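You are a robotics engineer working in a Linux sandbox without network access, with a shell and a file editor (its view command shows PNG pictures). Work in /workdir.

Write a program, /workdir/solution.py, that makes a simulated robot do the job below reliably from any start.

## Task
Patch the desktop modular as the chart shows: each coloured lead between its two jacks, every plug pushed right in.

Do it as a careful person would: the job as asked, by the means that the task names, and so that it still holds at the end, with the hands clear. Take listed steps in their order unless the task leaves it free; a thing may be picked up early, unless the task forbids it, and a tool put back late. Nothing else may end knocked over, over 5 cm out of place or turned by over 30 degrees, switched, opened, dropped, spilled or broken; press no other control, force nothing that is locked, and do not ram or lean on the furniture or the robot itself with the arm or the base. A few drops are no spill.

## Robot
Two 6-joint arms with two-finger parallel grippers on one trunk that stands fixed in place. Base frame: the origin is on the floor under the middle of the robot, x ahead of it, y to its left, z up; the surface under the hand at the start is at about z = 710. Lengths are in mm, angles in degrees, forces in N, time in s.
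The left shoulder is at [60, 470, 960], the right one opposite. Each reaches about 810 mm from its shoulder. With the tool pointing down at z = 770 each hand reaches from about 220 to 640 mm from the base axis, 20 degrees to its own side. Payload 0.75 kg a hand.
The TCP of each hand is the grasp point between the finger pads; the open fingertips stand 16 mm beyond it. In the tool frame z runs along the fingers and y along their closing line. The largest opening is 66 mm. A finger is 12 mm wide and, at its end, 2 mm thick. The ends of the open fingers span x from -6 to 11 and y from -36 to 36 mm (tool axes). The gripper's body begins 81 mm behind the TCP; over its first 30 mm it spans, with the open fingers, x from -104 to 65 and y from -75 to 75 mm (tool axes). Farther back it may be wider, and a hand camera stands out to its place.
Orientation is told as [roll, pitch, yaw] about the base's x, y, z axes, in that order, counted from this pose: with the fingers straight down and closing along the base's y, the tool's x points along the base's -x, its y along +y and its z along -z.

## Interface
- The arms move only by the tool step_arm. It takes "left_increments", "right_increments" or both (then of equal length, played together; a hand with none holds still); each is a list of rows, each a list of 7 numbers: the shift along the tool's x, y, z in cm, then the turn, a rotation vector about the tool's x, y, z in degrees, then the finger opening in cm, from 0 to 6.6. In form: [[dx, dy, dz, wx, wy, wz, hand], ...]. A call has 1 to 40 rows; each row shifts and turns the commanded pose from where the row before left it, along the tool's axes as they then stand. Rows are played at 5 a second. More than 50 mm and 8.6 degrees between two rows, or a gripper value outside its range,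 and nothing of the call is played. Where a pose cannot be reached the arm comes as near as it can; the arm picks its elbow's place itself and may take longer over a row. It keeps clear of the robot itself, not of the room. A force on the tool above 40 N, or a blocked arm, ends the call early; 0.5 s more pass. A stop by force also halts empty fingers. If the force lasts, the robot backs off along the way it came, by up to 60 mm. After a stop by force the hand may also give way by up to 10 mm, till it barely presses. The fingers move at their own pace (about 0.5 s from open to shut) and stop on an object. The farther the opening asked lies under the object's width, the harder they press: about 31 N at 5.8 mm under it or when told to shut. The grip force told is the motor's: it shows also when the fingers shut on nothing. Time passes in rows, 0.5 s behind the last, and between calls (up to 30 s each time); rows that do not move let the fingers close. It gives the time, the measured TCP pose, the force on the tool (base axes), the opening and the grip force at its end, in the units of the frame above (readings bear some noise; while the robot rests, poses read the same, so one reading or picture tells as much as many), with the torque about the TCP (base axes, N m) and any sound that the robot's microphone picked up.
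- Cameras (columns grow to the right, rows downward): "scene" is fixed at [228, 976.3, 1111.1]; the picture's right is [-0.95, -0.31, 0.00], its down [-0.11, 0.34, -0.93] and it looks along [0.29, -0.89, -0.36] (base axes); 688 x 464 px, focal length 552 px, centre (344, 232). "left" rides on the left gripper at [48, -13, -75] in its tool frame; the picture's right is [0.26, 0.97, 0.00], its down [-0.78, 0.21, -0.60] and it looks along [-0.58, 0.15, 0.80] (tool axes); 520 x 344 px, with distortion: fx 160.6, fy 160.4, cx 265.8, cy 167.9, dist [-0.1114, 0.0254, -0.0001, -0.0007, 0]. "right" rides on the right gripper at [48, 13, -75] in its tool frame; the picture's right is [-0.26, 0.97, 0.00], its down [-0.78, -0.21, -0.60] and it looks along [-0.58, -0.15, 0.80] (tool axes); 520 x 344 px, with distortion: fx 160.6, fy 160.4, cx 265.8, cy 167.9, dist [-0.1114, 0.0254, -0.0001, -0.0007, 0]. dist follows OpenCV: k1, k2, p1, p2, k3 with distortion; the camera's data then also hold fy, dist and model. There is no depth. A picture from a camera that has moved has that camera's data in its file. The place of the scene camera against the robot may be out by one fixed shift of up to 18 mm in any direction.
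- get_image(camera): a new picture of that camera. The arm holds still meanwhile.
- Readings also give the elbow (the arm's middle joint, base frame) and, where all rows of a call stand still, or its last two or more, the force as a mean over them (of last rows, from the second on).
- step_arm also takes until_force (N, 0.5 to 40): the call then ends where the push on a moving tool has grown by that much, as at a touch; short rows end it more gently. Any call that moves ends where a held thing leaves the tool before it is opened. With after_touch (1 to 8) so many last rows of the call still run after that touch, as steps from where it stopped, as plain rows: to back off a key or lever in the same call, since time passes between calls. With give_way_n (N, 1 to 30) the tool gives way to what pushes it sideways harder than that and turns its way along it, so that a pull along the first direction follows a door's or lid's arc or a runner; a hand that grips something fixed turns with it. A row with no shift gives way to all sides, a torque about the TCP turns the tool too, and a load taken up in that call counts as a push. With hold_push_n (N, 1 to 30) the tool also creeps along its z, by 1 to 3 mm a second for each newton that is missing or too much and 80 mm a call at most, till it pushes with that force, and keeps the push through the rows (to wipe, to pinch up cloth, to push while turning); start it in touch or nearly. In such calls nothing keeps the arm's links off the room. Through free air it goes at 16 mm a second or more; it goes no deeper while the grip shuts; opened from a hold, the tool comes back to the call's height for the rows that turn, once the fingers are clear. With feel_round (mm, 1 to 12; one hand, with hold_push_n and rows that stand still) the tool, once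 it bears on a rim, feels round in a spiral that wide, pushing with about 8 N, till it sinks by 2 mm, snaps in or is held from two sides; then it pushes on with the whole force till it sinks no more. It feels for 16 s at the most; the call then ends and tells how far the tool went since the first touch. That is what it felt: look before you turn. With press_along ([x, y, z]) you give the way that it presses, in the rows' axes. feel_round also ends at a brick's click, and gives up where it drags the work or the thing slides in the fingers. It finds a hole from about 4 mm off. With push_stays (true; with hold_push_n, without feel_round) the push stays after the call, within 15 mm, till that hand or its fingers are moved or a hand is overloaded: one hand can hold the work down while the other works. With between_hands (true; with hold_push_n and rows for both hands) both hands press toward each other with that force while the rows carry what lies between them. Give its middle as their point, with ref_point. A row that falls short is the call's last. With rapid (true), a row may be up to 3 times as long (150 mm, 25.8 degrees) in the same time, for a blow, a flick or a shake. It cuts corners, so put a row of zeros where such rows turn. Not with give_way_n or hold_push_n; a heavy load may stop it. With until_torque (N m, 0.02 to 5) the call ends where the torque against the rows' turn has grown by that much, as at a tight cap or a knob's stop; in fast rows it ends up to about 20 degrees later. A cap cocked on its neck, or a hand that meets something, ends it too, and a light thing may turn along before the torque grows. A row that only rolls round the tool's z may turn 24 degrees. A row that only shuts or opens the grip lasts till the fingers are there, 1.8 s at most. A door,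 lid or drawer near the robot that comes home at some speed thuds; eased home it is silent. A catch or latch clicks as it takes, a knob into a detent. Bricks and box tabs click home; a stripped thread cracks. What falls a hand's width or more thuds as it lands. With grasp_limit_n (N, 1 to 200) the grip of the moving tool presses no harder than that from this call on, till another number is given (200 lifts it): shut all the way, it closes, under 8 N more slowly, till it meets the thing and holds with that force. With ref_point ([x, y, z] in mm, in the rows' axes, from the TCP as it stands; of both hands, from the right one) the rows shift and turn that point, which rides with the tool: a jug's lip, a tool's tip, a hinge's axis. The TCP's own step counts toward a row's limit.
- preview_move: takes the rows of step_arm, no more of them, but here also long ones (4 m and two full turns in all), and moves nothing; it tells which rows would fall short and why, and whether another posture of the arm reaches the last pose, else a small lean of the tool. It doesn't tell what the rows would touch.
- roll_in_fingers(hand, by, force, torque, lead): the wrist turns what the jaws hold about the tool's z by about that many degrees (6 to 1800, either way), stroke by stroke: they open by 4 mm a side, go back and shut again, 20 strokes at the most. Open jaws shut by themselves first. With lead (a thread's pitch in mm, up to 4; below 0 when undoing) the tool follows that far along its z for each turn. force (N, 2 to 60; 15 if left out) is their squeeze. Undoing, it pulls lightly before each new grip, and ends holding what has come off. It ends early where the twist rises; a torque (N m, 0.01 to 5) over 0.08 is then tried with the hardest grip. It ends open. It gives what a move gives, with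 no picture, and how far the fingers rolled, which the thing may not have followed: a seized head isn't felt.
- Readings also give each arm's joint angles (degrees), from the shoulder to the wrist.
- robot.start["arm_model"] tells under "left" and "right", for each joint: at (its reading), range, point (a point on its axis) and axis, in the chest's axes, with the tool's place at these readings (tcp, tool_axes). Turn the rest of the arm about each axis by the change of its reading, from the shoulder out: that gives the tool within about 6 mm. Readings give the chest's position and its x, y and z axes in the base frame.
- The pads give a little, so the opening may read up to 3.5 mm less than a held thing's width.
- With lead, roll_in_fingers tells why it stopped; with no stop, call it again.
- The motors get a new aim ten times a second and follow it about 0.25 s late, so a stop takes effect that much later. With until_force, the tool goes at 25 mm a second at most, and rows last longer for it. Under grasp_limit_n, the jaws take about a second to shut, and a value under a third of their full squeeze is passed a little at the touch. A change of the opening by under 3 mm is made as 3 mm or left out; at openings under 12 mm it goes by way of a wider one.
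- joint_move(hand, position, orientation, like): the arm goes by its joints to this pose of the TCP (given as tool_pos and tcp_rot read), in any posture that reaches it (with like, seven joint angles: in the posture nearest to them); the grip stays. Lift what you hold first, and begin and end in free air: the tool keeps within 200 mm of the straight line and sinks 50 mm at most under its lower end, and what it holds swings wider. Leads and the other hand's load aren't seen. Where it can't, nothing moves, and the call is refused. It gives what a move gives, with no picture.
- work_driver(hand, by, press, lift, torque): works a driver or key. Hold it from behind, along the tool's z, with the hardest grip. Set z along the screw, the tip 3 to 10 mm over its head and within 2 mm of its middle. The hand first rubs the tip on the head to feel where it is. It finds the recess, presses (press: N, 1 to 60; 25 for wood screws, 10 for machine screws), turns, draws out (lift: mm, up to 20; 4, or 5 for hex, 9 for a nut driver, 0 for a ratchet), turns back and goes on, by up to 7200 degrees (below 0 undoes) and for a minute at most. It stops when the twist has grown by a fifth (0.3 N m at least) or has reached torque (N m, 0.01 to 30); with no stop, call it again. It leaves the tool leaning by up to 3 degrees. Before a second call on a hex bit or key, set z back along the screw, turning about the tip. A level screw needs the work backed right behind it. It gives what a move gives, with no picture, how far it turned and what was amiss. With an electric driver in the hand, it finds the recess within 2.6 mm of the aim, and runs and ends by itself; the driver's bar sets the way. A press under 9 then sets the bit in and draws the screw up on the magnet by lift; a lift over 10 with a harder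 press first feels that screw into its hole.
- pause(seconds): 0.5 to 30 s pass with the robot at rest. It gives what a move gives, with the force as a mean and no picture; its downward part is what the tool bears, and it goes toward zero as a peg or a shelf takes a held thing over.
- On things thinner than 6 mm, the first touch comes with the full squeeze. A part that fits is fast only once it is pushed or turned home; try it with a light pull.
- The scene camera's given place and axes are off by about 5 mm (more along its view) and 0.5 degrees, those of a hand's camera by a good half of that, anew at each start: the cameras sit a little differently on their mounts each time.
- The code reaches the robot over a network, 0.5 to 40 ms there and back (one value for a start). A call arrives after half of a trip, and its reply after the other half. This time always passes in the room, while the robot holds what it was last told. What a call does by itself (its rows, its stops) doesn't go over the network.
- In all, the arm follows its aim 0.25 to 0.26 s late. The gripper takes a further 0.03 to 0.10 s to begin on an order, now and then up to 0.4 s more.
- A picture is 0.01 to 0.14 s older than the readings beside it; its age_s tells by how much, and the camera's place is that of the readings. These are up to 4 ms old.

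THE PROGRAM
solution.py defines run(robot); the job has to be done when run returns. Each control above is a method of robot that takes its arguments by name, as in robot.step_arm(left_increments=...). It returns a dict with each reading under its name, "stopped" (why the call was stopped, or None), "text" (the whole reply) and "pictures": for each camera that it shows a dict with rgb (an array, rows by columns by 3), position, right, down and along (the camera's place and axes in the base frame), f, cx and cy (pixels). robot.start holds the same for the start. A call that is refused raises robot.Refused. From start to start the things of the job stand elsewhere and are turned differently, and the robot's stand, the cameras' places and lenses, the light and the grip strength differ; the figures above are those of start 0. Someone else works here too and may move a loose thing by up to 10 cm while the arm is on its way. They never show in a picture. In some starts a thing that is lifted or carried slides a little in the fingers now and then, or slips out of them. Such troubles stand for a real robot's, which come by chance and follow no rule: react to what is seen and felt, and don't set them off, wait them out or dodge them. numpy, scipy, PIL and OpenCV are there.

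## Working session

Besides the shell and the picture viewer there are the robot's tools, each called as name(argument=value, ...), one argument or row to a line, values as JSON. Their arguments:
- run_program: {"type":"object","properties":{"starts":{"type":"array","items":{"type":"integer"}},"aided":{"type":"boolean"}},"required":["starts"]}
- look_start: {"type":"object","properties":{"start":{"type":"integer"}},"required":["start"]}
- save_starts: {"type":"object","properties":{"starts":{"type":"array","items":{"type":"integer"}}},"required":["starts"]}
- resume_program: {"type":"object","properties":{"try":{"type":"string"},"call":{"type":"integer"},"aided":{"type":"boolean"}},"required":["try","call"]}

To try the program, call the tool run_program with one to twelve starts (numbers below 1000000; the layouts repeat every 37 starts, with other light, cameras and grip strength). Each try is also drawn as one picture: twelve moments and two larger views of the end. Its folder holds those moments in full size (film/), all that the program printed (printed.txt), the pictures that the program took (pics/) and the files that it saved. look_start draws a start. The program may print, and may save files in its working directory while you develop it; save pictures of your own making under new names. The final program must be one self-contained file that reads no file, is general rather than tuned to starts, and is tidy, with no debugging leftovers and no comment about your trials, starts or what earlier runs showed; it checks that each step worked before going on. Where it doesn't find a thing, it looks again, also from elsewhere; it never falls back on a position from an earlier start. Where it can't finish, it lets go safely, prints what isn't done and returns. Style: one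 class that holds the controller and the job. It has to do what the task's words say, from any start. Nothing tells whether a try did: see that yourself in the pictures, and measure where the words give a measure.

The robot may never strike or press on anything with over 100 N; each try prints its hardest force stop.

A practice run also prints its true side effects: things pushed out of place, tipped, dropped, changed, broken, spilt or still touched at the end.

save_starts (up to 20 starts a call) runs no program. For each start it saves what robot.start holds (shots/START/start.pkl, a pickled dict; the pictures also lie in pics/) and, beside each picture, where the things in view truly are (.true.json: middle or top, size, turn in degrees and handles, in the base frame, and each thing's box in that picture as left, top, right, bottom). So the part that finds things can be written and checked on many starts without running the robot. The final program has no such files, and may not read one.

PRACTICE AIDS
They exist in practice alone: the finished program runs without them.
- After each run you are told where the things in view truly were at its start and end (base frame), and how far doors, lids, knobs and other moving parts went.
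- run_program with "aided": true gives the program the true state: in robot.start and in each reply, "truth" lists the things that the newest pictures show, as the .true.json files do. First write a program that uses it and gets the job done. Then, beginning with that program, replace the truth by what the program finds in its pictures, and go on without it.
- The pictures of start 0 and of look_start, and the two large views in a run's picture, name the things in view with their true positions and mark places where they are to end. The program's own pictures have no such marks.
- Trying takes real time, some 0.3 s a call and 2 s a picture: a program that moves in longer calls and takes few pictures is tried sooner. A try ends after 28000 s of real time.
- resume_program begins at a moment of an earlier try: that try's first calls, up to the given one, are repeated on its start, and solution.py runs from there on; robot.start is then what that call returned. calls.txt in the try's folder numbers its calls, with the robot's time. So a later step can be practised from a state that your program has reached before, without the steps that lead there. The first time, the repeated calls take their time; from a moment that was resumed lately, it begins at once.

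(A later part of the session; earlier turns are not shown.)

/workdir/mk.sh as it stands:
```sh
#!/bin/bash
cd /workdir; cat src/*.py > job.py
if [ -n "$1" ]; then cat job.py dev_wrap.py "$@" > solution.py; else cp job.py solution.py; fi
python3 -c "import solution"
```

```bash
cd /workdir && cat src/40_plugs.py src/50_plan.py
```

```text
    # ---- Plugs in pictures

    def support_z(self, points):
        """Height of the desk or the panel under points."""
        on_case = box_distance(self.to_panel(points)[..., :2], CASE_LOW[:2], CASE_HIGH[:2]) < 0
        return np.where(on_case, self.panel[2], self.desk_z())

    def add_cues(self, view, colour):
        """Give a picture its maps of what is in sight, of a lead's colour, of greyness and of light."""
        tints = self.tints(view)
        wooden = (length(tints - WOOD) < 0.2) & (view.free > 0)
        wood = np.median(tints[wooden], axis=0) if wooden.sum() > 2000 else WOOD
        grey = np.clip(1.2 - 1.2 * length(tints) / length(wood), 0, 1)
        light = np.log(view.rgb.max(-1) + 15)
        view.colour = colour
        view.logs = np.log(cv2.GaussianBlur(view.rgb, (0, 0), 0.5) + 12)
        view.cues = np.dstack([view.free, colour_map(tints, colour, wood), grey, light]).astype(np.float32)

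    def spot_plugs(self, view, colour):
        """Plugs of a colour that seem to lie on the desk or the panel, the clearest first."""
        self.add_cues(view, colour)
        paint = cv2.GaussianBlur(view.cues[..., 1] * view.free, (0, 0), 2)
        peaks = np.argwhere((paint > 0.28) & (paint >= ndimage.maximum_filter(paint, 3) - 0.02)
                            & (ndimage.uniform_filter(paint, 41) < 0.6))
        if not len(peaks):
            return []
        sights = rays(view, peaks[np.argsort(-paint[tuple(peaks.T)]), ::-1])
        sights = sights[sights[:, 2] < -0.35]
        hits = [view.position + sights * ((z + BARREL_RADIUS - view.position[2]) / sights[:, 2:])
                for z in (self.panel[2], self.desk_z())]
        middles = np.where(self.support_z(hits[0])[:, None] > self.desk_z(), *hits)
        seeds = middles[np.sort(np.unique(np.round(middles / 4), axis=0, return_index=True)[1])]
        seeds = seeds[(length(seeds - view.position) < 520) & (self.chart_distance(seeds) > 0)
                      & (box_distance(seeds[:, :2], DESK_LOW, DESK_HIGH) < 0)][:600]
        if not len(seeds):
            return []
        yaws = np.arange(0, 360, 12.0)
        axes = np.tile(direction(yaws, 0), (len(seeds), 1))
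        scores = loose_plug_score([view], np.repeat(seeds, len(yaws), 0) - BARREL_MIDDLE * axes, axes).reshape(len(seeds), -1)
        plugs, tried = [], []
        for index in np.argsort(-scores.max(1)):
            if scores[index].max() < 0.5 or len(tried) >= 8:
                break
            if all(length(seeds[index] - earlier) > 12 for earlier in tried):
                tried.append(seeds[index])
                plug = self.fit_lying([view], [*seeds[index], yaws[scores[index].argmax()], 0], (3, 3, 0, 6, 0))
                plugs += [plug] if plug.score > 0.85 and np.all(plug.parts[:3] > (0.25, 0.35, 0.12)) else []
        plugs.sort(key=lambda plug: -plug.score)
        return [plug for k, plug in enumerate(plugs) if all(length(plug.middle - p.middle) > 11 for p in plugs[:k])]

    def fit_lying(self, views, start, spread):
        """Fit a loose plug by the middle of its barrel, its yaw and its pitch; lying flat is favoured."""
        def score(values):
            axes = direction(values[:, 3], values[:, 4])
            lift = values[:, 2] - self.support_z(values[:, :3]) - BARREL_RADIUS
            doubt = 0.012 * np.minimum(np.abs(lift), 6) + 0.006 * np.minimum(np.abs(values[:, 4]), 10)
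            return loose_plug_score(views, values[:, :3] - BARREL_MIDDLE * axes, axes) - doubt

        values, best = climb(score, start, spread)
        axis = direction(values[3], values[4])
        centre = values[:3] - BARREL_MIDDLE * axis
        parts = np.mean([loose_plug_evidence(view, centre[None], axis[None]) for view in views], axis=0)[:, 0]
        return SimpleNamespace(middle=values[:3], centre=centre, axis=axis, values=values, score=best, parts=parts,
                               colour=views[0].colour)

    def fit_hold(self, view, hold):
        """Measure how a plug lies in the fingers: its tilt, slide, depth, side shift and skew."""
        def poses(values):
            axes = direction(values[:, 4], values[:, 0])
            inward = direction(0.0, values[:, 0] + 90)
            pads = hold.pad + values[:, 2:3] * inward + values[:, 3:4] * [0, 1, 0]
            return pads + (values[:, 1:2] - GRIP_AT) * axes, axes

        def evidence(values):
            centres, axes = poses(values)
            return np.array(near_plug_evidence(view, centres @ view.tool[1].T + view.tool[0], axes @ view.tool[1].T))

        def score(values):
            paint, edges = evidence(values)
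            moved = np.log1p(((values[:, :2] - hold.values[:2]) / (1.5, 3)) ** 2).sum(1)
            return 0.7 * paint + edges - 0.02 * moved - 0.01 * np.sum((values[:, 2:] / (1, 2, 2)) ** 2, axis=1)

        grid = np.array(list(itertools.product(hold.values[0] + np.arange(-42, 43, 3), np.arange(-18, 13, 1.5), (0,),
                                               (-1.5, 0, 1.5), (0,))))
        starts = [hold.values, grid[score(grid).argmax()]]
        values = max((climb(score, start, (2.5, 1.5, 1, 1, 1), 9) for start in starts), key=lambda found: found[1])[0]
        (centre,), (axis,) = poses(values[None])
        paint, edges = evidence(values[None])[:, 0]
        return SimpleNamespace(pad=hold.pad, axis=axis, centre=centre, values=values, paint=paint, edges=edges)

    def standing_centre(self, jack):
        return self.jack_place(jack) + (PLUG_TIP - self.depth_in(jack)) * UP

    def loose_plugs(self, view, colour):
        """The loose plugs of a colour in a picture, without any that line up with one in a jack."""
        stands = [self.standing_centre(jack) - BARREL_MIDDLE * UP for jack in self.jacks_with(colour)]
        return [plug for plug in self.spot_plugs(view, colour)
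                if all(length(np.cross(unit(plug.middle - view.position), stand - view.position)) > 14 for stand in stands)]

    def jacks_with(self, colour):
        return [jack for jack in self.standing if self.standing[jack] == colour]

    def look_down(self, spot, height, aside=0.0, spin=0.0):
        """A picture of a spot on the desk, taken by the hand on its side."""
        hand = "left" if spot[1] > 0 else "right"
        target = np.array([spot[0], spot[1], self.desk_z()])
        return self.look(hand, target + [-30, aside * SIDE[hand], height], target, spin * SIDE[hand], margin=35)

    def note_leads(self, view):
        """Remember where a picture shows the leads that have not been seen yet."""
        for colour in self.wiring:
            if colour not in self.last_seen:
                plugs = self.loose_plugs(view, colour)[:2]
                self.last_seen.update({colour: [plug.centre for plug in plugs]} if plugs else {})

    def survey(self):
        """Look over the desk on both sides of the modular until every lead has been seen."""
        for x, y in ((520, 330), (640, 430), (430, 430)):
            for side in (-1, 1):
                view = len(self.last_seen) < len(self.wiring) and self.look_down((x, self.panel[1] + y * side), 280)
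                if view:
                    self.note_leads(view)

    def search(self, colour):
        """Yield the loose plugs of a colour that each of ever more pictures shows, likely places first."""
        hints = self.last_seen.get(colour, [])
        anchors = hints + [self.jack_place(jack) for jack in self.jacks_with(colour)]
        spots = [(x, self.panel[1] + y * side, spin) for side in (1, -1) for x, y, spin in
                 ((620, 290, 0), (600, 480, 0), (480, 300, 0), (460, 480, 0), (560, 100, 0), (400, 100, 0),
                  (340, 320, -90), (720, 380, 0), (310, 100, -90))]
        spots.sort(key=lambda spot: min((length(anchor[:2] - spot[:2]) for anchor in anchors), default=0))
        for x, y, spin in [(*hint[:2], 0) for hint in hints[:1]] + spots:
            view = self.look_down((x, y), 260, spin=spin)
            plugs = view and self.loose_plugs(view, colour)
            if plugs:
                yield view, plugs

    def find_plugs(self, colour):
        """The loose plugs of a lead, each seen from two sides."""
        wanted = 2 - len(self.jacks_with(colour))
        for first, guesses in self.search(colour):
            for aside in (90, -90):
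                second = self.look_down(guesses[0].centre, 200, aside)
                if second is None:
                    continue
                self.add_cues(second, colour)
                plugs = [self.fit_pair(first, second, guess) for guess in guesses[:wanted + 1]]
                plugs = sorted((plug for plug in plugs if plug), key=lambda plug: -plug.score)[:wanted]
                if plugs:
                    self.last_seen[colour] = [plug.centre for plug in plugs]
                    return plugs
        return []

    def fit_pair(self, first, second, guess):
        """Fit a loose plug to two pictures, flat on its support or higher up along the first line of sight."""
        up_sight = (first.position - guess.middle) / (first.position - guess.middle)[2]
        lowest = self.desk_z() + BARREL_RADIUS - guess.middle[2]
        starts = np.array([[*(guess.middle + rise * up_sight), guess.values[3], pitch]
                           for rise in np.arange(lowest, 50, 3) for pitch in (-36, -24, -12, 0, 12, 24, 36)])
        axes = direction(starts[:, 3], starts[:, 4])
        best = starts[loose_plug_score([first, second], starts[:, :3] - BARREL_MIDDLE * axes, axes).argmax()]
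        flat = self.fit_lying([second], guess.values, (4, 4, 0, 3, 0))
        if flat.score > 1.0 and length(flat.middle - guess.middle) < 5 and abs(wrap(flat.values[3] - guess.values[3])) < 5:
            return flat
        plug = self.fit_lying([first, second], best, (3, 3, 3, 5, 7))
        return plug if plug.score > 0.8 and plug.parts[0] > 0.25 and plug.parts[3] > 0.8 else None

    def ring_offset(self, view, jack):
        """How far a picture shows a jack from where it is expected (None if it can't tell), and if its ring is bare."""
        if not self.match_rings(view, 8):
            return None, False
        sights = rays(view, view.pixels)
        places = self.from_panel(JACK_PLACES[view.jacks])
        offsets = view.position + sights * (self.panel[2] - view.position[2]) / sights[:, 2:] - places
        weights = sights[:, 2] ** 4 / (25 + length(places - self.jack_place(jack))) ** 2
        return weights @ offsets / weights.sum(), JACKS.index(jack) in view.jacks

    def measure_standing(self, views, jack, colour):
        """How much higher than home a jack's plug stands, and how clearly it is seen."""
        rises = np.arange(-5, 22, 0.5)
        centres = self.jack_place(jack) + (PLUG_TIP - HOME + rises[:, None]) * UP
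        scores, paints = 0, []
        for view in views:
            self.add_cues(view, colour)
            offset = self.ring_offset(view, jack)[0]
            sight, paint, _, _ = sample_plug(view, centres + (0 if offset is None else offset), np.tile(-UP, (len(rises), 1)))
            paints.append(paint["barrel"] * sight["barrel"])
            scores = scores + sight["barrel"] * (paint["barrel"] - 0.33 * paint["collar"] - 0.33 * paint["relief"])
        return rises[np.argmax(scores)], np.max(paints, axis=0)[np.argmax(scores)]

    # ---- Choosing how to move a plug

    def rate_way(self, hand, axes, positions, opening, but=None, tips_touch=False):
        """Rate a straight approach through some TCP positions: (merit, postures at its start), or None."""
        postures = [inverse(hand, position, axes, 10) for position in positions]
        if not all(postures):
            return None
        starts = []
        for way in ([min(found, key=lambda q: np.abs(q - start).sum()) for found in postures] for start in postures[0]):
            bend = np.abs(np.array(way)[:, 4]).min()
            if bend > 9 and np.abs(np.diff(way, axis=0)).max() < 45:
                starts.append(way[0])
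        if not starts:
            return None
        local = np.concatenate([finger_points(opening), BODY_POINTS])
        spare = 9.0 * tips_touch * (local[:, 2:] > 0) * UP
        points = np.concatenate([local @ axes.T + position + spare for position in positions[-2:]])
        room = self.room_distance(points, but).min()
        if room < 2:
            return None
        cables = self.plug_distance(points, but, 30, 35)
        stretch = length(positions[-1] - HAND_LENGTH * axes[:, 2] - SHOULDER * [1, -SIDE[hand], 1])
        merit = (min(room, 12) / 12 + 0.6 * min(bend, 28) / 28 - 0.5 * np.clip((stretch - 530) / 60, 0, 1)
                 + 0.5 * np.tanh(np.minimum(cables, 0).mean() / 1.5))
        return merit, starts

    def jack_approach(self, hand, jack, hold, opening=14.0):
        """The best way for a hand with a hold to come down on a jack, or None."""
        best, place = None, self.jack_place(jack)
        depth = HOME if self.wiring_colour(jack) else RESTING
        for azimuth in range(60, 301, 10):
            axes = hold_axes(-UP, direction(azimuth, 0.0), hold.values[0])
            axes = swing(axes @ hold.axis, -UP) @ axes
            tcp = place - axes @ (hold.centre + PLUG_TIP * hold.axis)
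            rating = self.rate_way(hand, axes, [tcp + rise * UP for rise in (60, 5, -depth - 4)], opening, jack)
            if rating:
                merit = rating[0] - 0.1 * abs(azimuth - 180) / 90 - 0.4 * self.setbacks[hand, jack, azimuth // 30]
                if best is None or merit > best.merit:
                    best = SimpleNamespace(merit=merit, axes=axes, postures=rating[1], mark=(hand, jack, azimuth // 30))
        return best

    def wiring_colour(self, jack):
        return next((colour for colour, jacks in self.wiring.items() if jack in jacks), None)

    @staticmethod
    def desk_way(plug, tilt, roll):
        """Hold, tool axes and TCP positions for taking a loose plug."""
        hold = make_hold(tilt, False)
        outward = turn(roll * plug.axis) @ unit(UP - plug.axis * plug.axis[2])
        axes = hold_axes(plug.axis, outward, tilt)
        tcp = plug.centre - axes @ hold.centre
        return hold, axes, [tcp + 55 * UP - 25 * plug.axis, tcp + 22 * UP, tcp]

    def desk_grasps(self, plug, tilts=(45, 40, 33, 25, 15)):
        """For each hand and tilt, the best way to take a loose plug."""
        for hand, tilt in itertools.product(HANDS, tilts):
            options = []
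            for roll in (0, 10, -10, 20, -20):
                hold, axes, positions = self.desk_way(plug, tilt, roll)
                rating = self.rate_way(hand, axes, positions, PLUG_OPENING, tips_touch=True)
                if rating:
                    mark = hand, plug.colour, tilt, roll
                    options.append(SimpleNamespace(hand=hand, plug=plug, jack=None, hold=hold, roll=roll, mark=mark, postures=rating[1],
                                                   merit=rating[0] - (roll / 20) ** 2 - (45 - tilt) / 70 - 0.4 * self.setbacks[mark]))
            if options:
                yield max(options, key=lambda option: option.merit)

    def jack_grasps(self, jack):
        """For each hand and tilt, the best way to take a plug that stands in a jack."""
        for hand, tilt in itertools.product(HANDS, (54, 46, 36)):
            hold = make_hold(tilt, True)
            approach = self.jack_approach(hand, jack, hold, PLUG_OPENING)
            if approach:
                yield SimpleNamespace(hand=hand, plug=None, jack=jack, hold=hold, **vars(approach))

    def dragged(self, place, jack):
        """Where a loose plug ends up when the other end of its lead is taken to a jack."""
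        offset = (place - self.jack_place(jack)) * [1, 1, 0]
        return place - unit(offset) * max(length(offset) - LEAD_DRAG, 0)

    def drag_risk(self, plug, jack):
        """From 0 to 1, how likely a loose plug is dragged to an awkward place when its lead goes to a jack."""
        if length((plug.centre - self.jack_place(jack))[:2]) < LEAD_DRAG - 30:
            return 0.0
        place = self.dragged(plug.centre, jack)
        beside_case = box_distance(self.to_panel(place)[:2], CASE_LOW[:2], CASE_HIGH[:2])
        return float(np.clip((130 - min(beside_case, self.chart_distance(place))) / 80, 0, 1))

    def resting_places(self, hand, colour):
        """Yield places beside the modular where the held plug can be laid and easily taken again, the best first."""
        hold, now = self.held[hand], self.pose(hand)[0]
        others = [place for other, places in self.last_seen.items() if other != colour for place in places]
        options = []
        for x, y, yaw in itertools.product(range(-20, 181, 40), (-340, -300, -265, 265, 300, 340), range(-60, 61, 20)):
            centre, axis = self.from_panel(np.array([x, y, BARREL_RADIUS - CASE_HEIGHT])), direction(yaw, 0.0)
            tether = max((length(centre + PLUG_BACK * axis - self.jack_place(jack)) for jack in self.jacks_with(colour)), default=0)
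            crowd = sum(max(1 - length(centre - place) / 90, 0) for place in others)
            if tether < LEAD_DRAG - 30 and centre[0] > 400 and self.chart_distance(centre + PLUG_TIP * axis) > 35:
                options.append((3 * crowd + length(centre - now) / 300 + abs(yaw) / 100 - abs(y) / 150
                                + self.setbacks["laid", x, y], len(options), centre, axis, ("laid", x, y)))
        for _, _, centre, axis, mark in sorted(options):
            axes = hold_axes(axis, UP, hold.values[0])
            axes = swing(axes @ hold.axis, axis) @ axes
            tcp = centre - axes @ hold.centre
            rating = self.rate_way(hand, axes, [tcp + rise * UP for rise in (60, 22, 0)], PLUG_OPENING, tips_touch=True)
            if rating and any(self.desk_grasps(SimpleNamespace(centre=centre, axis=axis, colour=colour), (40,))):
                self.setbacks[mark] += 1
                yield SimpleNamespace(centre=centre, axes=axes, postures=rating[1])

    def destinations(self, colour, source, partner):
        """Jacks that a plug may go to next, with the number of moves that its lead still needs from there.

        The plug is loose or stands in the source jack; its partner is a loose plug, a jack or unknown.
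        """
        @functools.lru_cache
        def hands_at(jack):
            return {hand for hand in HANDS if any(self.jack_approach(hand, jack, make_hold(tilt, True), PLUG_OPENING) for tilt in (46, 36))}

        def moves(jack, target):
            return 0 if jack == target else 1 if hands_at(jack) & hands_at(target) else 2

        costs = {}
        for jack in JACKS:
            if jack in self.standing:
                continue
            for target, other in itertools.permutations(self.wiring[colour]):
                if target in self.seated:
                    continue
                cost = moves(jack, target) + 0.6 * self.setbacks[jack] + 10 * (not hands_at(jack) and jack != target)
                if isinstance(partner, tuple):
                    span = length(self.jack_place(jack) - self.jack_place(partner))
                    cost += moves(partner, other) + 20 * (span > LEAD_SPAN and jack != target) + (span / LEAD_SPAN) ** 2 / 4
                elif partner:
                    distance = length(partner.centre - self.jack_place(jack))
                    cost += 1.7 * self.drag_risk(partner, jack) + distance / 1000
                costs[jack] = min(cost, costs.get(jack, cost))
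        return sorted(((cost, jack) for jack, cost in costs.items() if cost < 10 and jack != source))

    def plan_move(self, colour):
        """The best next move for a lead: a grasp, and the jack to take the plug to (None to lay it better first)."""
        jacks, plugs = self.jacks_with(colour), []
        if len(jacks) < 2:
            plugs = self.find_plugs(colour)
            sources = [(self.desk_grasps(plug), None, (jacks + [other for other in plugs if other is not plug] + [plug])[0])
                       for plug in plugs]
        else:
            sources = [(self.jack_grasps(jack), jack, other) for jack, other in itertools.permutations(jacks)
                       if jack not in self.seated]
        best, least = None, np.inf
        for grasps, source, partner in sources:
            grasps = sorted(grasps, key=lambda grasp: -grasp.merit)
            if source in self.wiring[colour] and grasps:
                return grasps[0], source
            for cost, jack in self.destinations(colour, source, partner) if grasps else ():
                for grasp in grasps:
                    part = cost - 0.4 * grasp.merit
                    approach = part - 0.4 * 1.6 < least and self.jack_approach(grasp.hand, jack, grasp.hold)
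                    if approach and part - 0.4 * approach.merit < least:
                        best, least = (grasp, jack), part - 0.4 * approach.merit
        if best:
            return best
        grasps = [grasp for plug in plugs for grasp in self.desk_grasps(plug, (33, 18, 3, -15, -30))]
        return (max(grasps, key=lambda grasp: grasp.merit), None) if grasps else None
```

```bash
cd /workdir && cat src/60_job.py dev_wrap.py dev_all.py dl.py montage.py
```

```text
    # ---- Handling plugs

    def travel_to_any(self, hand, postures):
        self.park(OTHER[hand])
        now = self.joints(hand)
        return any(self.travel(hand, posture) for posture in sorted(postures, key=lambda q: np.abs(q - now).sum()))

    def has_barrel(self, hand):
        return 10.5 < self.opening(hand) < 15

    def close_on(self, hand, centre, axis):
        """Shut the fingers on a plug and note how it lies in them; if it isn't a barrel that they hold, open them again."""
        self.set_grip(hand, 0.0, rest=4)
        if self.has_barrel(hand):
            tcp, axes = self.pose(hand)
            self.held[hand] = hold_at((centre - tcp) @ axes, axis @ axes)
        else:
            self.set_grip(hand, PLUG_OPENING, rest=3)
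        return bool(self.held[hand])

    def view_in_colour(self, hand, colour):
        view = self.picture(hand)
        self.add_cues(view, colour)
        return view

    def check_hold(self, hand, colour):
        """Measure how the plug lies in the fingers, and tell whether it is there at all."""
        self.held[hand] = self.fit_hold(self.view_in_colour(hand, colour), self.held[hand])
        return self.has_barrel(hand) and self.held[hand].paint > 0.2

    def take_loose(self, grasp, colour):
        """Pick a plug off the desk or the panel."""
        hand, plug, tilt = grasp.hand, grasp.plug, grasp.hold.values[0]
        self.grip[hand] = PLUG_OPENING
        if not self.travel_to_any(hand, grasp.postures):
            return False
        plug = self.fit_lying([self.view_in_colour(hand, colour)], plug.values, (5, 5, 0, 4, 0))
        if plug.score < 0.8 or length(plug.centre - grasp.plug.centre) > 14:
            return False
        hold, axes, positions = self.desk_way(plug, tilt, grasp.roll)
        aim = positions[-1] + axes @ hold.pad
        if self.guide(hand, hold.pad, aim + 18 * UP, self.wrist_for(hand, hold.pad, aim, axes), 2.0):
            if self.lower(hand, hold.pad, aim, (-7, -1.5, 1.5, 4), 1.8) > -6:
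                self.close_on(hand, plug.centre, plug.axis)
        self.shift(hand, 60 * UP, stride=12, rest=2)
        return bool(self.held[hand]) and self.check_hold(hand, colour)

    def grip_standing(self, grasp, colour):
        """Close the fingers on a plug that stands in a jack."""
        hand, jack, hold, axes = grasp.hand, grasp.jack, grasp.hold, grasp.axes
        outward = unit(-axes[:, 2] * [1, 1, 0])
        aim = self.standing_centre(jack) - GRIP_AT * UP
        self.grip[hand] = PLUG_OPENING
        if not (self.travel_to_any(hand, grasp.postures)
                and self.guide(hand, hold.pad, aim + 22 * UP + 22 * outward, self.wrist_for(hand, hold.pad, aim, axes), 3)):
            return False
        view = self.picture(hand)
        rise, paint = self.measure_standing([view], jack, colour)
        offset = self.ring_offset(view, jack)[0]
        centre = self.jack_place(jack) + (PLUG_TIP - HOME + rise) * UP + (0 if offset is None else offset)
        aim = centre - GRIP_AT * UP
        if paint > 0.2 and self.guide(hand, hold.pad, aim + 3 * UP + 18 * outward, tolerance=2.5):
            if not self.guide(hand, hold.pad, aim):
                self.withdraw(hand)
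                return False
            if self.close_on(hand, centre, -UP):
                return True
        self.last_seen[colour] = [self.jack_place(jack)]
        del self.standing[jack]
        self.withdraw(hand)
        return False

    def withdraw(self, hand):
        """Let go of a plug in a jack and back away from it."""
        self.relax(hand)
        self.set_grip(hand, PLUG_OPENING)
        self.held[hand] = None
        self.shift(hand, -35 * self.pose(hand)[1][:, 2] + 5 * UP, 45 * UP, stride=12)

    def take_standing(self, grasp, colour):
        """Draw a plug out of the jack in which it rests."""
        if not self.grip_standing(grasp, colour):
            return False
        del self.standing[grasp.jack]
        self.relax(grasp.hand)
        self.shift(grasp.hand, 24 * UP, stride=5)
        self.shift(grasp.hand, 45 * UP)
        return self.has_barrel(grasp.hand)

    def tip_of(self, hand):
        return self.held[hand].centre + PLUG_TIP * self.held[hand].axis

    def enter_jack(self, hand, jack, colour):
        """Bring the held plug's tip into a jack. Gives the tool axes and the free force reading, or None."""
        approach = self.jack_approach(hand, jack, self.held[hand])
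        if not (approach and self.travel_to_any(hand, approach.postures) and self.has_barrel(hand)):
            return None
        tip, place = self.tip_of(hand), self.jack_place(jack)
        if self.guide(hand, tip, place + 22 * UP, self.wrist_for(hand, tip, place - 6 * UP, approach.axes), 2.5):
            free = self.force(hand)
            offset = self.ring_offset(self.view_in_colour(hand, colour), jack)[0]
            if self.find_hole(hand, place + (0 if offset is None else offset)):
                return approach.axes, free
        self.setbacks[approach.mark] += 1
        self.shift(hand, 55 * UP)
        return None

    def find_hole(self, hand, aim):
        """Touch the panel near an aim, each time where the hole is then most likely, until the held plug goes in."""
        tip = self.tip_of(hand)
        offsets = level_grid((-10, -6), (10.1, 6.1), 0, 0.5).reshape(-1, 3)
        odds = sum(share * np.exp(-0.5 * length(offsets[:, :2] / spread) ** 2) / np.prod(spread)
                   for share, spread in ((0.75, (1.7, 1.1)), (0.25, (5.0, 2.5))))
        spots = aim + offsets @ about_z(heading(self.pose(hand)[1][:, 2])).T

        def catch(distance):
            return 0.9 * np.exp(-(distance / 1.8) ** 4)

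        catches = catch(length(spots[:, None] - spots))
        for _ in range(14):
            spot = spots[np.argmax(catches @ odds)]
            if not (self.has_barrel(hand) and self.guide(hand, tip, spot + 5 * UP, tolerance=1.0)):
                break
            if (self.lower(hand, tip, spot, (1, 4, 7), 2.3) > 4
                    and self.lower(hand, tip, spot, (9, 12, 15, 17), 6.0) > 11):
                return True
            touch = self.point_of(hand, tip)
            odds = odds * (1 - catch(length((spots - touch)[:, :2])))
            self.creep(hand, tip, np.array([*touch[:2], max(aim[2], touch[2]) + 5]), stride=5)
        return False

    def push_home(self, hand, jack, axes, free):
        """Push the held plug down its jack until it snaps home, yielding to forces from the side."""
        self.sounds = []
        tip, start = self.tip_of(hand), self.point_of(hand, self.tip_of(hand))
        for _ in range(26):
            load = self.force(hand) - free
            gone = self.point_of(hand, tip) - [*start[:2], self.panel[2]]
            if load[2] > 32 or gone[2] < -HOME - 9 or length(gone[:2]) > 14:
                break
            (position, commanded), now = self.command[hand], self.pose(hand)[1]
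            twist = turn(0.3 * turn_vector(axes @ now.T))
            position = position + [*(0.15 * load[:2]), -2.5] + now @ tip - twist @ now @ tip
            if not self.play(hand, [(position, twist @ commanded)], rest=1):
                break
            if any("snap" in sound for sound in self.sounds):
                self.play(hand, [(position - 3 * UP, twist @ commanded)], rest=1)
                break
        return any("snap" in sound for sound in self.sounds)

    def lay_down(self, hand, colour):
        """Lay the held plug on the desk where it is easy to take again, and open the fingers."""
        hold = self.held[hand]
        for place in itertools.islice(self.resting_places(hand, colour), 4) if self.opening(hand) > 3 else ():
            if self.travel_to_any(hand, place.postures):
                wrist = self.wrist_for(hand, hold.centre, place.centre, place.axes)
                self.guide(hand, hold.centre, place.centre + 22 * UP, wrist, 3)
                self.lower(hand, hold.centre, place.centre, range(-16, 5, 4), 2.5)
                break
        self.last_seen[colour] = [self.point_of(hand, hold.centre)]
        self.set_grip(hand, PLUG_OPENING, rest=3)
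        self.held[hand] = None
        self.shift(hand, 60 * UP)

    def move_plug(self, grasp, jack, colour):
        """Take a plug to a jack: home if it belongs there, else only so far that it stands. Without a jack, lay it better."""
        hand, entered = grasp.hand, None
        if jack and grasp.jack == jack:
            entered = self.grip_standing(grasp, colour) and (grasp.axes, self.force(hand))
        elif (self.take_standing if grasp.jack else self.take_loose)(grasp, colour) and jack:
            entered = self.enter_jack(hand, jack, colour)
            self.setbacks[jack] += not entered
        if entered:
            self.standing[jack] = colour
            if jack in self.wiring[colour] and self.push_home(hand, jack, *entered):
                self.seated.add(jack)
            self.withdraw(hand)
            self.last_seen[colour] = [self.dragged(place, jack) for place in self.last_seen[colour]
                                      if not grasp.plug or length(place - grasp.plug.centre) > 1]
        else:
            self.setbacks[grasp.mark] += 1
            if self.held[hand]:
                self.lay_down(hand, colour)

    # ---- The job

    def is_patched(self, colour):
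        return self.seated.issuperset(self.wiring[colour])

    def patch_lead(self, colour):
        for _ in range(9):
            move = None if self.is_patched(colour) else self.plan_move(colour)
            if move is None:
                break
            self.move_plug(*move, colour)

    def lead_order(self):
        """The leads that are not patched yet, those next to the modular first."""
        def remoteness(colour):
            return min((abs(self.to_panel(place)[1]) for place in self.last_seen.get(colour, [])), default=np.inf)

        return sorted((colour for colour in self.wiring if not self.is_patched(colour)), key=remoteness)

    def patch(self):
        for hand in HANDS:
            self.calibrate(hand)
        self.wiring = self.read_chart()
        self.survey()
        for _ in range(2):
            for colour in self.lead_order():
                self.patch_lead(colour)
        for hand in HANDS:
            self.park(hand)


def run(robot):
    Patcher(robot).patch()


# ---------------- dev wrapper
import pickle, time, traceback, copy
np.set_printoptions(suppress=True, linewidth=250, precision=1)
LOG = []
class Spy:
    def __init__(s, robot): s.r = robot; s.n = 0; s.start = robot.start; s.Refused = robot.Refused; s.truth = None; s.calls = []
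    def __getattr__(s, name):
        def f(**kw):
            try: out = getattr(s.r, name)(**kw)
            except s.Refused as e: LOG.append(f'{s.n}    REFUSED {name} {np.array(kw.get("position", 0))} {np.array(kw.get("like", 0))} {str(e)[:160]}'); raise
            s.n += 1
            if name == 'get_image': s.truth = out.get('truth')
            else:
                s.calls.append((s.n, name, {k: v for k, v in out.items() if k not in ('pictures', 'truth', 'text')}))
                if out['stopped'] or 'out of reach' in out['text']: LOG.append(f'{s.n}    STOP {name} {str(out["stopped"] or "out of reach")[:90]}')
                if out.get('heard'): LOG.append(f'{s.n}    heard {out["heard"]}')
            return out
        return f
def brief(x):
    if isinstance(x, (float, np.floating)): return f'{x:.2f}'
    if isinstance(x, np.ndarray): return str(x) if x.ndim < 2 else 'R'
    if isinstance(x, SimpleNamespace):
        if hasattr(x, 'rgb'): return f'view{x.n}'
        if hasattr(x, 'hold'): return f'grasp({x.hand} tilt {x.hold.values[0]:.0f} {x.jack or (x.roll, brief(x.plug))} m {x.merit:.1f})'
        if hasattr(x, 'edges'): return f'hold({x.values} paint {x.paint:.2f} edges {x.edges:.2f})'
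        if hasattr(x, 'parts'): return f'plug({x.centre.round()} yaw {x.values[3]:.0f} pitch {x.values[4]:.0f} s {x.score:.2f})'
        return 'ns'
    if isinstance(x, (list, tuple)) and not all(isinstance(y, int) for y in x): return '(' + ', '.join(map(brief, x)) + ')'
    return str(x)
class Dev(Patcher):
    def __init__(s, robot):
        s.views = []; s.tag = ''; s.states = {}
        super().__init__(Spy(robot))
    def picture(s, hand):
        v = super().picture(hand); v.n = s.robot.n; v.truth = s.robot.truth; v.tag = s.tag; v.open = s.opening(hand); v.hold = s.held[hand]; v.standing = dict(s.standing); v.seated = set(s.seated); s.views.append(v); return v
    def plan_move(s, colour):
        s.states[s.robot.n] = copy.deepcopy({k: v for k, v in vars(s).items() if k not in ('robot', 'views', 'states', 'ring_views', 'reading', 'read_joints')})
        LOG.append(f'{s.robot.n} ==== {colour}'); s.dump(False)
        return super().plan_move(colour)
    def dump(s, full=True):
        open('log.txt', 'w').write('\n'.join(LOG) + '\n')
        if not full: return
        V = [{k: x for k, x in vars(v).items() if k in ('hand','joints','read_tool','focal','centre','distortion','mount','position','axes','tool','n','truth','tag','open','jacks','pixels','colour','hold','standing','seated')} for v in s.views]
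        pickle.dump(dict(views=V, panel=s.panel, errors=s.errors, chart=s.chart, white=s.white, calls=s.robot.calls, states=s.states), open('log.pkl', 'wb'))
def trace(name, only_false=False, show=lambda s, a: ''):
    inner = getattr(Dev, name, None)
    if inner is None: return
    def f(s, *a, **k):
        old = s.tag
        if not only_false: s.tag = name
        r = inner(s, *a, **k); s.tag = old
        if not (only_false and r): LOG.append(f'{s.robot.n}  {name} {show(s, a)} -> {brief(r)}')
        return r
    setattr(Dev, name, f)
def tr(s, a):
    c = s.views[-1].colour if s.views and hasattr(s.views[-1], 'colour') else '?'
    return str([(t['centre'], t.get('tilt')) for t in s.robot.truth if t['name'] == c + ' patch plug']).replace('.0', '') if s.robot.truth else ''
for n in ('take_loose', 'take_standing', 'grip_standing', 'read_chart', 'sweep', 'relocate', 'lead_order', 'inspect'): trace(n)
trace('lay_down', show=lambda s, a: brief(s.last_seen[a[1]]))
trace('survey', show=lambda s, a: {k: [p[:2].round().tolist() for p in v] for k, v in s.last_seen.items()})
for n in ('find_plugs', 'measure_standing'): trace(n, show=tr)
trace('plan_move'); trace('enter_jack', show=lambda s, a: f'{a[1]} q {s.joints(a[0]).round()}')
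trace('calibrate', show=lambda s, a: f'{s.panel} {s.errors[a[0]]} {len(s.ring_views)}')
trace('close_on', show=lambda s, a: f'{s.opening(a[0])} ' + (f'tilt {s.held[a[0]].values[0]:.1f} pad {s.held[a[0]].pad}' if s.held[a[0]] else ''))
trace('check_hold', show=lambda s, a: f'{brief(s.held[a[0]])} open {s.opening(a[0])} {tr(s, a)}')
def local(s, h, d): return d @ about_z(heading(s.pose(h)[1][:, 2]))
trace('lower', show=lambda s, a: f'at {local(s, a[0], s.point_of(a[0], a[1]) - getattr(s, "aim", a[2]) if s.held[a[0]] else s.point_of(a[0], a[1]) - a[2])} F {s.force(a[0])}')
_fh = Dev.find_hole
def fh(s, hand, aim):
    s.aim = aim; v = s.views[-1]; LOG.append(f'{s.robot.n}  hover {brief(s.fit_hold(v, s.held[hand])) if hasattr(v, "cues") else ""} {tr(s, 0)}')
    r = _fh(s, hand, aim); del s.aim; return r
Dev.find_hole = fh
trace('ring_offset', show=lambda s, a: f'{len(a[0].jacks)}')
trace('push_home', show=lambda s, a: f'tip {s.point_of(a[0], s.tip_of(a[0])) - s.jack_place(a[1])} load {s.force(a[0]) - a[3]}')
trace('travel', True, lambda s, a: f'{a[0]} {s.joints(a[0]).round()} to {a[1].round()}')
trace('swing_to', show=lambda s, a: f'{a[0]} to {a[1].round()}')
trace('guide', True, lambda s, a: f'miss {a[2] - s.point_of(a[0], a[1])} F {s.force(a[0])} q {s.joints(a[0]).round()}')
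def finale(b):
    if b.robot.truth is None: return
    T = {}
    try:
        for h in HANDS:
            for eye, y in (((-120, 90, 280), 40), ((-170, 130, 190), 90), ((-170, 20, 190), 30), ((-10, 100, 230), 90), ((-60, 280, 190), 100)):
                b.tag = 'end'; v = b.look(h, b.from_panel(np.array(eye) * [1, SIDE[h], 1]), b.from_panel(np.array([0, y*SIDE[h], 0])))
                for t in (v.truth if v else []):
                    if t['name'].endswith('plug'): T[t['name'], round(t['centre'][0]/15), round(t['centre'][1]/15)] = t
            b.park(h)
        ok = set()
        for t in T.values():
            j = min(JACKS, key=lambda j: length(b.jack_place(j) - t['centre'])); c = t['name'].split()[0]
            if j in b.wiring.get(c, []) and t['centre'][2] <= 755 and t['tilt'] < 6: ok.add(j)
            else: LOG.append(f'BAD {c} {j} {t["centre"]} {t["tilt"]}')
        print('TRUE OK', len(ok), 'of 12'); LOG.append(f'TRUE OK {len(ok)} believed {len(b.seated)}')
    except Exception: LOG.append(traceback.format_exc())
def run(robot):
    b = Dev(robot); t0 = time.time()
    try: b.patch()
    except Exception: LOG.append(traceback.format_exc()); print(traceback.format_exc()[-300:])
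    print('seated', len(b.seated), 'moves', len(b.states), 'setbacks', sum(b.setbacks.values()), 'real', round(time.time() - t0)); finale(b); b.dump()
import pickle,cv2,numpy as np,glob,sys
from job import *
from montage import montage
np.set_printoptions(suppress=True,linewidth=200,precision=2)
def load(run,final=True):
    run=glob.glob(f'runs/{run}*')[0] if not run.startswith('runs') else run
    L=pickle.load(open(run+'/log.pkl','rb')); b=Patcher.__new__(Patcher); b.panel=L['panel']; b.errors=L['errors']; b.chart=L['chart']; b.plugged={}; b.calls=L['calls']; b.log=L; b.white=L.get('white',{}); b.standing={}; b.seated=set()
    V=[]
    F=sorted([f for f in glob.glob(run+'/pics/*.png') if 'scene' not in f and not f.split('/')[-1].startswith('000')],key=lambda f:int(f.split('/')[-1].split('_')[0])); F=F[len(F)-len(L['views']):]
    for d,f in zip(L['views'],F):
        v=SimpleNamespace(**d); v.file=f; V.append(v); assert v.hand in f
        if final: b.place_camera(v,b.errors[v.hand])
    return b,V
def px(v):
    im=cv2.imread(v.file); v.rgb=im[...,::-1].astype(np.float32); v.free=Patcher.free_of_fingers(v,v.open); return v
def show(v,gamma=0.8):
    im=(255*(px(v).rgb[...,::-1]/255)**gamma).astype(np.uint8).copy()
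    cs,_=cv2.findContours((v.free<0.5).astype(np.uint8),cv2.RETR_LIST,cv2.CHAIN_APPROX_NONE); cv2.drawContours(im,cs,-1,(255,0,255),1); return im
def tplugs(v): return [t for t in (v.truth or []) if t['name'].endswith('plug')]
def scatter(x,y,c=None,w=270,h=190,yl=None,title=''):
    im=np.full((h,w,3),255,np.uint8); x=np.array(x,float); y=np.array(y,float); yl=yl or (y.min()-1e-6,y.max()+1e-6)
    X=lambda a:int(8+(a-x.min())/(np.ptp(x)+1e-9)*(w-16)); Y=lambda a:int(h-8-(a-yl[0])/(yl[1]-yl[0])*(h-16))
    cv2.line(im,(0,Y(0)),(w,Y(0)),(200,200,200)); cv2.line(im,(X(0),0),(X(0),h),(200,200,200)); cv2.rectangle(im,(0,0),(w-1,h-1),(0,0,0))
    for i in range(len(x)): cv2.circle(im,(X(x[i]),Y(y[i])),2,(0,0,220) if c is not None and c[i]>0 else (220,0,0),-1)
    cv2.putText(im,f'{title} x {x.min():.2f}..{x.max():.2f} y {yl[0]:.1f}..{yl[1]:.1f}',(3,12),0,0.38,(0,0,0),1,cv2.LINE_AA); return im
import sys,cv2,numpy as np
def montage(ims,cols,scale=1,labels=None):
    h=max(i.shape[0] for i in ims);w=max(i.shape[1] for i in ims)
    rows=(len(ims)+cols-1)//cols
    M=np.zeros((rows*h,cols*w,3),np.uint8)
    for k,i in enumerate(ims):
        M[k//cols*h:k//cols*h+i.shape[0],k%cols*w:k%cols*w+i.shape[1]]=i
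        if labels: cv2.putText(M,str(labels[k]),(k%cols*w+3,k//cols*h+16),0,0.55,(0,255,255),1,cv2.LINE_AA)
    if scale!=1: M=cv2.resize(M,None,fx=scale,fy=scale,interpolation=cv2.INTER_AREA if scale<1 else cv2.INTER_CUBIC)
    return M
if __name__=='__main__':
    out,cols,scale=sys.argv[1],int(sys.argv[2]),float(sys.argv[3])
    fs=sys.argv[4:]
    cv2.imwrite(out,montage([cv2.imread(f) for f in fs],cols,scale,[f[-26:] for f in fs]))
```

```bash
cd /workdir && ./mk.sh dev_all.py
```

```text
(no output)
```

run_program(
  starts=[3,5,17,0],
  aided=true,
)

```text
start 3: the program did not end by itself; ended at 1226 s after 584 calls; force stops 0; side effects: none; picture: runs/022_start3/film.png
truly, at the start (base frame, mm): blue patch lead middle [436.0, 470.0, 713.0]; blue patch plug middle [583.0, 484.0, 717.0], turned -92.0 degrees; blue patch plug middle [582.0, 444.0, 717.0], turned -92.0 degrees; orange patch lead middle [456.0, 325.0, 713.0]; orange patch plug middle [601.0, 357.0, 717.0], turned -85.0 degrees; orange patch plug middle [604.0, 317.0, 717.0], turned -85.0 degrees; yellow patch lead middle [407.0, 260.0, 713.0]; yellow patch plug middle [555.0, 271.0, 717.0], turned -94.0 degrees; yellow patch plug middle [552.0, 231.0, 717.0], turned -94.0 degrees; purple patch lead middle [415.0, -241.0, 713.0]; purple patch plug middle [564.0, -238.0, 717.0], turned -97.0 degrees; purple patch plug middle [559.0, -278.0, 717.0], turned -97.0 degrees; green patch lead middle [412.0, -330.0, 713.0]; green patch plug middle [560.0, -317.0, 717.0], turned -93.0 degrees; green patch plug middle [558.0, -356.0, 717.0], turned -93.0 degrees; red patch lead middle [404.0, -423.0, 713.0]
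truly, at the end (base frame, mm): blue patch lead middle [436.0, 470.0, 713.0]; blue patch plug middle [583.0, 484.0, 717.0], turned -92.0 degrees; blue patch plug middle [582.0, 444.0, 717.0], turned -92.0 degrees; orange patch lead middle [456.0, 325.0, 713.0]; orange patch plug middle [601.0, 357.0, 717.0], turned -85.0 degrees; orange patch plug middle [604.0, 317.0, 717.0], turned -85.0 degrees; yellow patch lead middle [407.0, 260.0, 713.0]; yellow patch plug middle [555.0, 271.0, 717.0], turned -94.0 degrees; yellow patch plug middle [552.0, 231.0, 717.0], turned -94.0 degrees; purple patch lead middle [415.0, -241.0, 713.0]; purple patch plug middle [559.0, -278.0, 717.0], turned -97.0 degrees; green patch lead middle [412.0, -330.0, 713.0]; green patch plug middle [560.0, -317.0, 717.0], turned -93.0 degrees; green patch plug middle [558.0, -356.0, 717.0], turned -93.0 degrees; red patch lead middle [404.0, -423.0, 713.0]; red patch plug middle [551.0, -445.0, 717.0], turned -106.0 degrees

start 5: the program ran to its end; ended at 3868 s after 2396 calls; force stops 1, the hardest at 40 N; side effects: none; picture: runs/022_start5/film.png
truly, at the start (base frame, mm): blue patch lead middle [402.0, 458.0, 713.0]; blue patch plug middle [547.0, 428.0, 717.0], turned -110.0 degrees; blue patch plug middle [534.0, 390.0, 717.0], turned -110.0 degrees; orange patch lead middle [501.0, 283.0, 713.0]; orange patch plug middle [646.0, 314.0, 717.0], turned -86.0 degrees; orange patch plug middle [649.0, 274.0, 717.0], turned -86.0 degrees; yellow patch lead middle [501.0, 213.0, 713.0]; yellow patch plug middle [648.0, 231.0, 717.0], turned -91.0 degrees; yellow patch plug middle [648.0, 191.0, 717.0], turned -91.0 degrees; purple patch lead middle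 [466.0, -289.0, 713.0]; purple patch plug middle [615.0, -288.0, 717.0], turned -101.0 degrees; purple patch plug middle [607.0, -327.0, 717.0], turned -101.0 degrees; green patch lead middle [587.0, -366.0, 713.0]; green patch plug middle [732.0, -328.0, 717.0], turned -87.0 degrees; green patch plug middle [734.0, -368.0, 717.0], turned -87.0 degrees; red patch lead middle [561.0, -506.0, 713.0]
truly, at the end (base frame, mm): blue patch lead middle [530.0, 235.0, 713.0]; blue patch plug middle [655.0, 290.0, 717.0], turned -98.0 degrees; blue patch plug middle [685.0, 241.0, 717.0], turned -83.0 degrees; orange patch lead middle [396.0, -19.0, 784.0]; orange patch plug middle [472.0, 43.0, 775.0], turned 46.0 degrees; orange patch plug middle [437.0, -82.0, 754.0], turned -144.0 degrees; yellow patch lead middle [403.0, 70.0, 762.0]; yellow patch plug middle [337.0, 72.0, 717.0], turned 162.0 degrees; yellow patch plug middle [511.0, 108.0, 771.0], turned 80.0 degrees; purple patch lead middle [466.0, -289.0, 713.0]; purple patch plug middle [615.0, -288.0, 717.0], turned -101.0 degrees; purple patch plug middle [607.0, -327.0, 717.0], turned -101.0 degrees; green patch lead middle [587.0, -365.0, 713.0]; green patch plug middle [732.0, -328.0, 717.0], turned -87.0 degrees; green patch plug middle [734.0, -368.0, 717.0], turned -89.0 degrees; red patch lead middle [477.0, -300.0, 735.0]
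seated 1 moves 108 setbacks 145 real 4868
TRUE OK 1 of 12

start 17: the program did not end by itself; ended at 2106 s after 1062 calls; force stops 0; side effects: none; picture: runs/022_start17/film.png
truly, at the start (base frame, mm): blue patch lead middle [309.0, 403.0, 713.0]; blue patch plug middle [462.0, 404.0, 717.0], turned -91.0 degrees; blue patch plug middle [445.0, 365.0, 717.0], turned -95.0 degrees; orange patch lead middle [388.0, 311.0, 713.0]; orange patch plug middle [534.0, 313.0, 717.0], turned -96.0 degrees; orange patch plug middle [535.0, 274.0, 717.0], turned -98.0 degrees; yellow patch lead middle [417.0, 221.0, 713.0]; yellow patch plug middle [565.0, 226.0, 717.0], turned -96.0 degrees; yellow patch plug middle [561.0, 186.0, 717.0], turned -96.0 degrees; purple patch lead middle [425.0, -277.0, 713.0]; purple patch plug middle [574.0, -274.0, 717.0], turned -97.0 degrees; purple patch plug middle [569.0, -314.0, 717.0], turned -97.0 degrees; green patch lead middle [381.0, -405.0, 713.0]; green patch plug middle [523.0, -364.0, 717.0], turned -82.0 degrees; green patch plug middle [529.0, -403.0, 717.0], turned -82.0 degrees; red patch lead middle [553.0, -409.0, 713.0]
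truly, at the end (base frame, mm): blue patch lead middle [364.0, 387.0, 719.0]; blue patch plug middle [409.0, 292.0, 717.0], turned -98.0 degrees; blue patch plug middle [455.0, 293.0, 717.0], turned -120.0 degrees; orange patch lead middle [386.0, 294.0, 713.0]; orange patch plug middle [534.0, 313.0, 717.0], turned -90.0 degrees; orange patch plug middle [531.0, 273.0, 717.0], turned -86.0 degrees; yellow patch lead middle [417.0, 221.0, 713.0]; yellow patch plug middle [565.0, 226.0, 717.0], turned -96.0 degrees; yellow patch plug middle [561.0, 186.0, 717.0], turned -96.0 degrees; purple patch lead middle [426.0, -276.0, 713.0]; purple patch plug middle [571.0, -286.0, 717.0], turned -105.0 degrees; purple patch plug middle [569.0, -313.0, 717.0], turned -99.0 degrees; green patch lead middle [482.0, -346.0, 721.0]; green patch plug middle [647.0, -300.0, 718.0], turned 110.0 degrees; green patch plug middle [504.0, -354.0, 725.0], turned -49.0 degrees; red patch lead middle [553.0, -409.0, 713.0]

start 0: the program did not end by itself; ended at 2482 s after 1538 calls; force stops 0; side effects: none; picture: runs/022_start0/film.png
truly, at the start (base frame, mm): blue patch lead middle [465.0, 554.0, 713.0]; blue patch plug middle [608.0, 513.0, 717.0], turned -114.0 degrees; blue patch plug middle [591.0, 476.0, 717.0], turned -114.0 degrees; orange patch lead middle [545.0, 336.0, 713.0]; orange patch plug middle [674.0, 366.0, 717.0], turned -63.0 degrees; orange patch plug middle [692.0, 330.0, 717.0], turned -63.0 degrees; yellow patch lead middle [448.0, 278.0, 713.0]; yellow patch plug middle [580.0, 308.0, 717.0], turned -66.0 degrees; yellow patch plug middle [597.0, 272.0, 717.0], turned -65.0 degrees; purple patch lead middle [427.0, -234.0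, 713.0]; purple patch plug middle [567.0, -187.0, 717.0], turned -79.0 degrees; purple patch plug middle [575.0, -226.0, 717.0], turned -79.0 degrees; green patch lead middle [550.0, -201.0, 715.0]; green patch plug middle [690.0, -226.0, 717.0], turned -101.0 degrees; red patch lead middle [461.0, -348.0, 713.0]; red patch plug middle [604.0, -385.0, 717.0], turned -112.0 degrees
truly, at the end (base frame, mm): blue patch lead middle [465.0, 554.0, 713.0]; blue patch plug middle [608.0, 513.0, 717.0], turned -114.0 degrees; blue patch plug middle [591.0, 476.0, 717.0], turned -114.0 degrees; orange patch lead middle [545.0, 336.0, 713.0]; orange patch plug middle [674.0, 366.0, 717.0], turned -63.0 degrees; orange patch plug middle [692.0, 329.0, 717.0], turned -64.0 degrees; yellow patch lead middle [434.0, 233.0, 735.0]; yellow patch plug middle [598.0, 295.0, 718.0], turned -60.0 degrees; yellow patch plug middle [470.0, 201.0, 751.0], turned 0.0 degrees; purple patch lead middle [385.0, -170.0, 717.0]; purple patch plug middle [514.0, -156.0, 717.0], turned -97.0 degrees; purple patch plug middle [532.0, -172.0, 717.0], turned -96.0 degrees; green patch lead middle [445.0, -235.0, 719.0]; green patch plug middle [546.0, -277.0, 717.0], turned 124.0 degrees; green patch plug middle [459.0, -196.0, 717.0], turned -73.0 degrees; red patch lead middle [472.0, -160.0, 740.0]
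```

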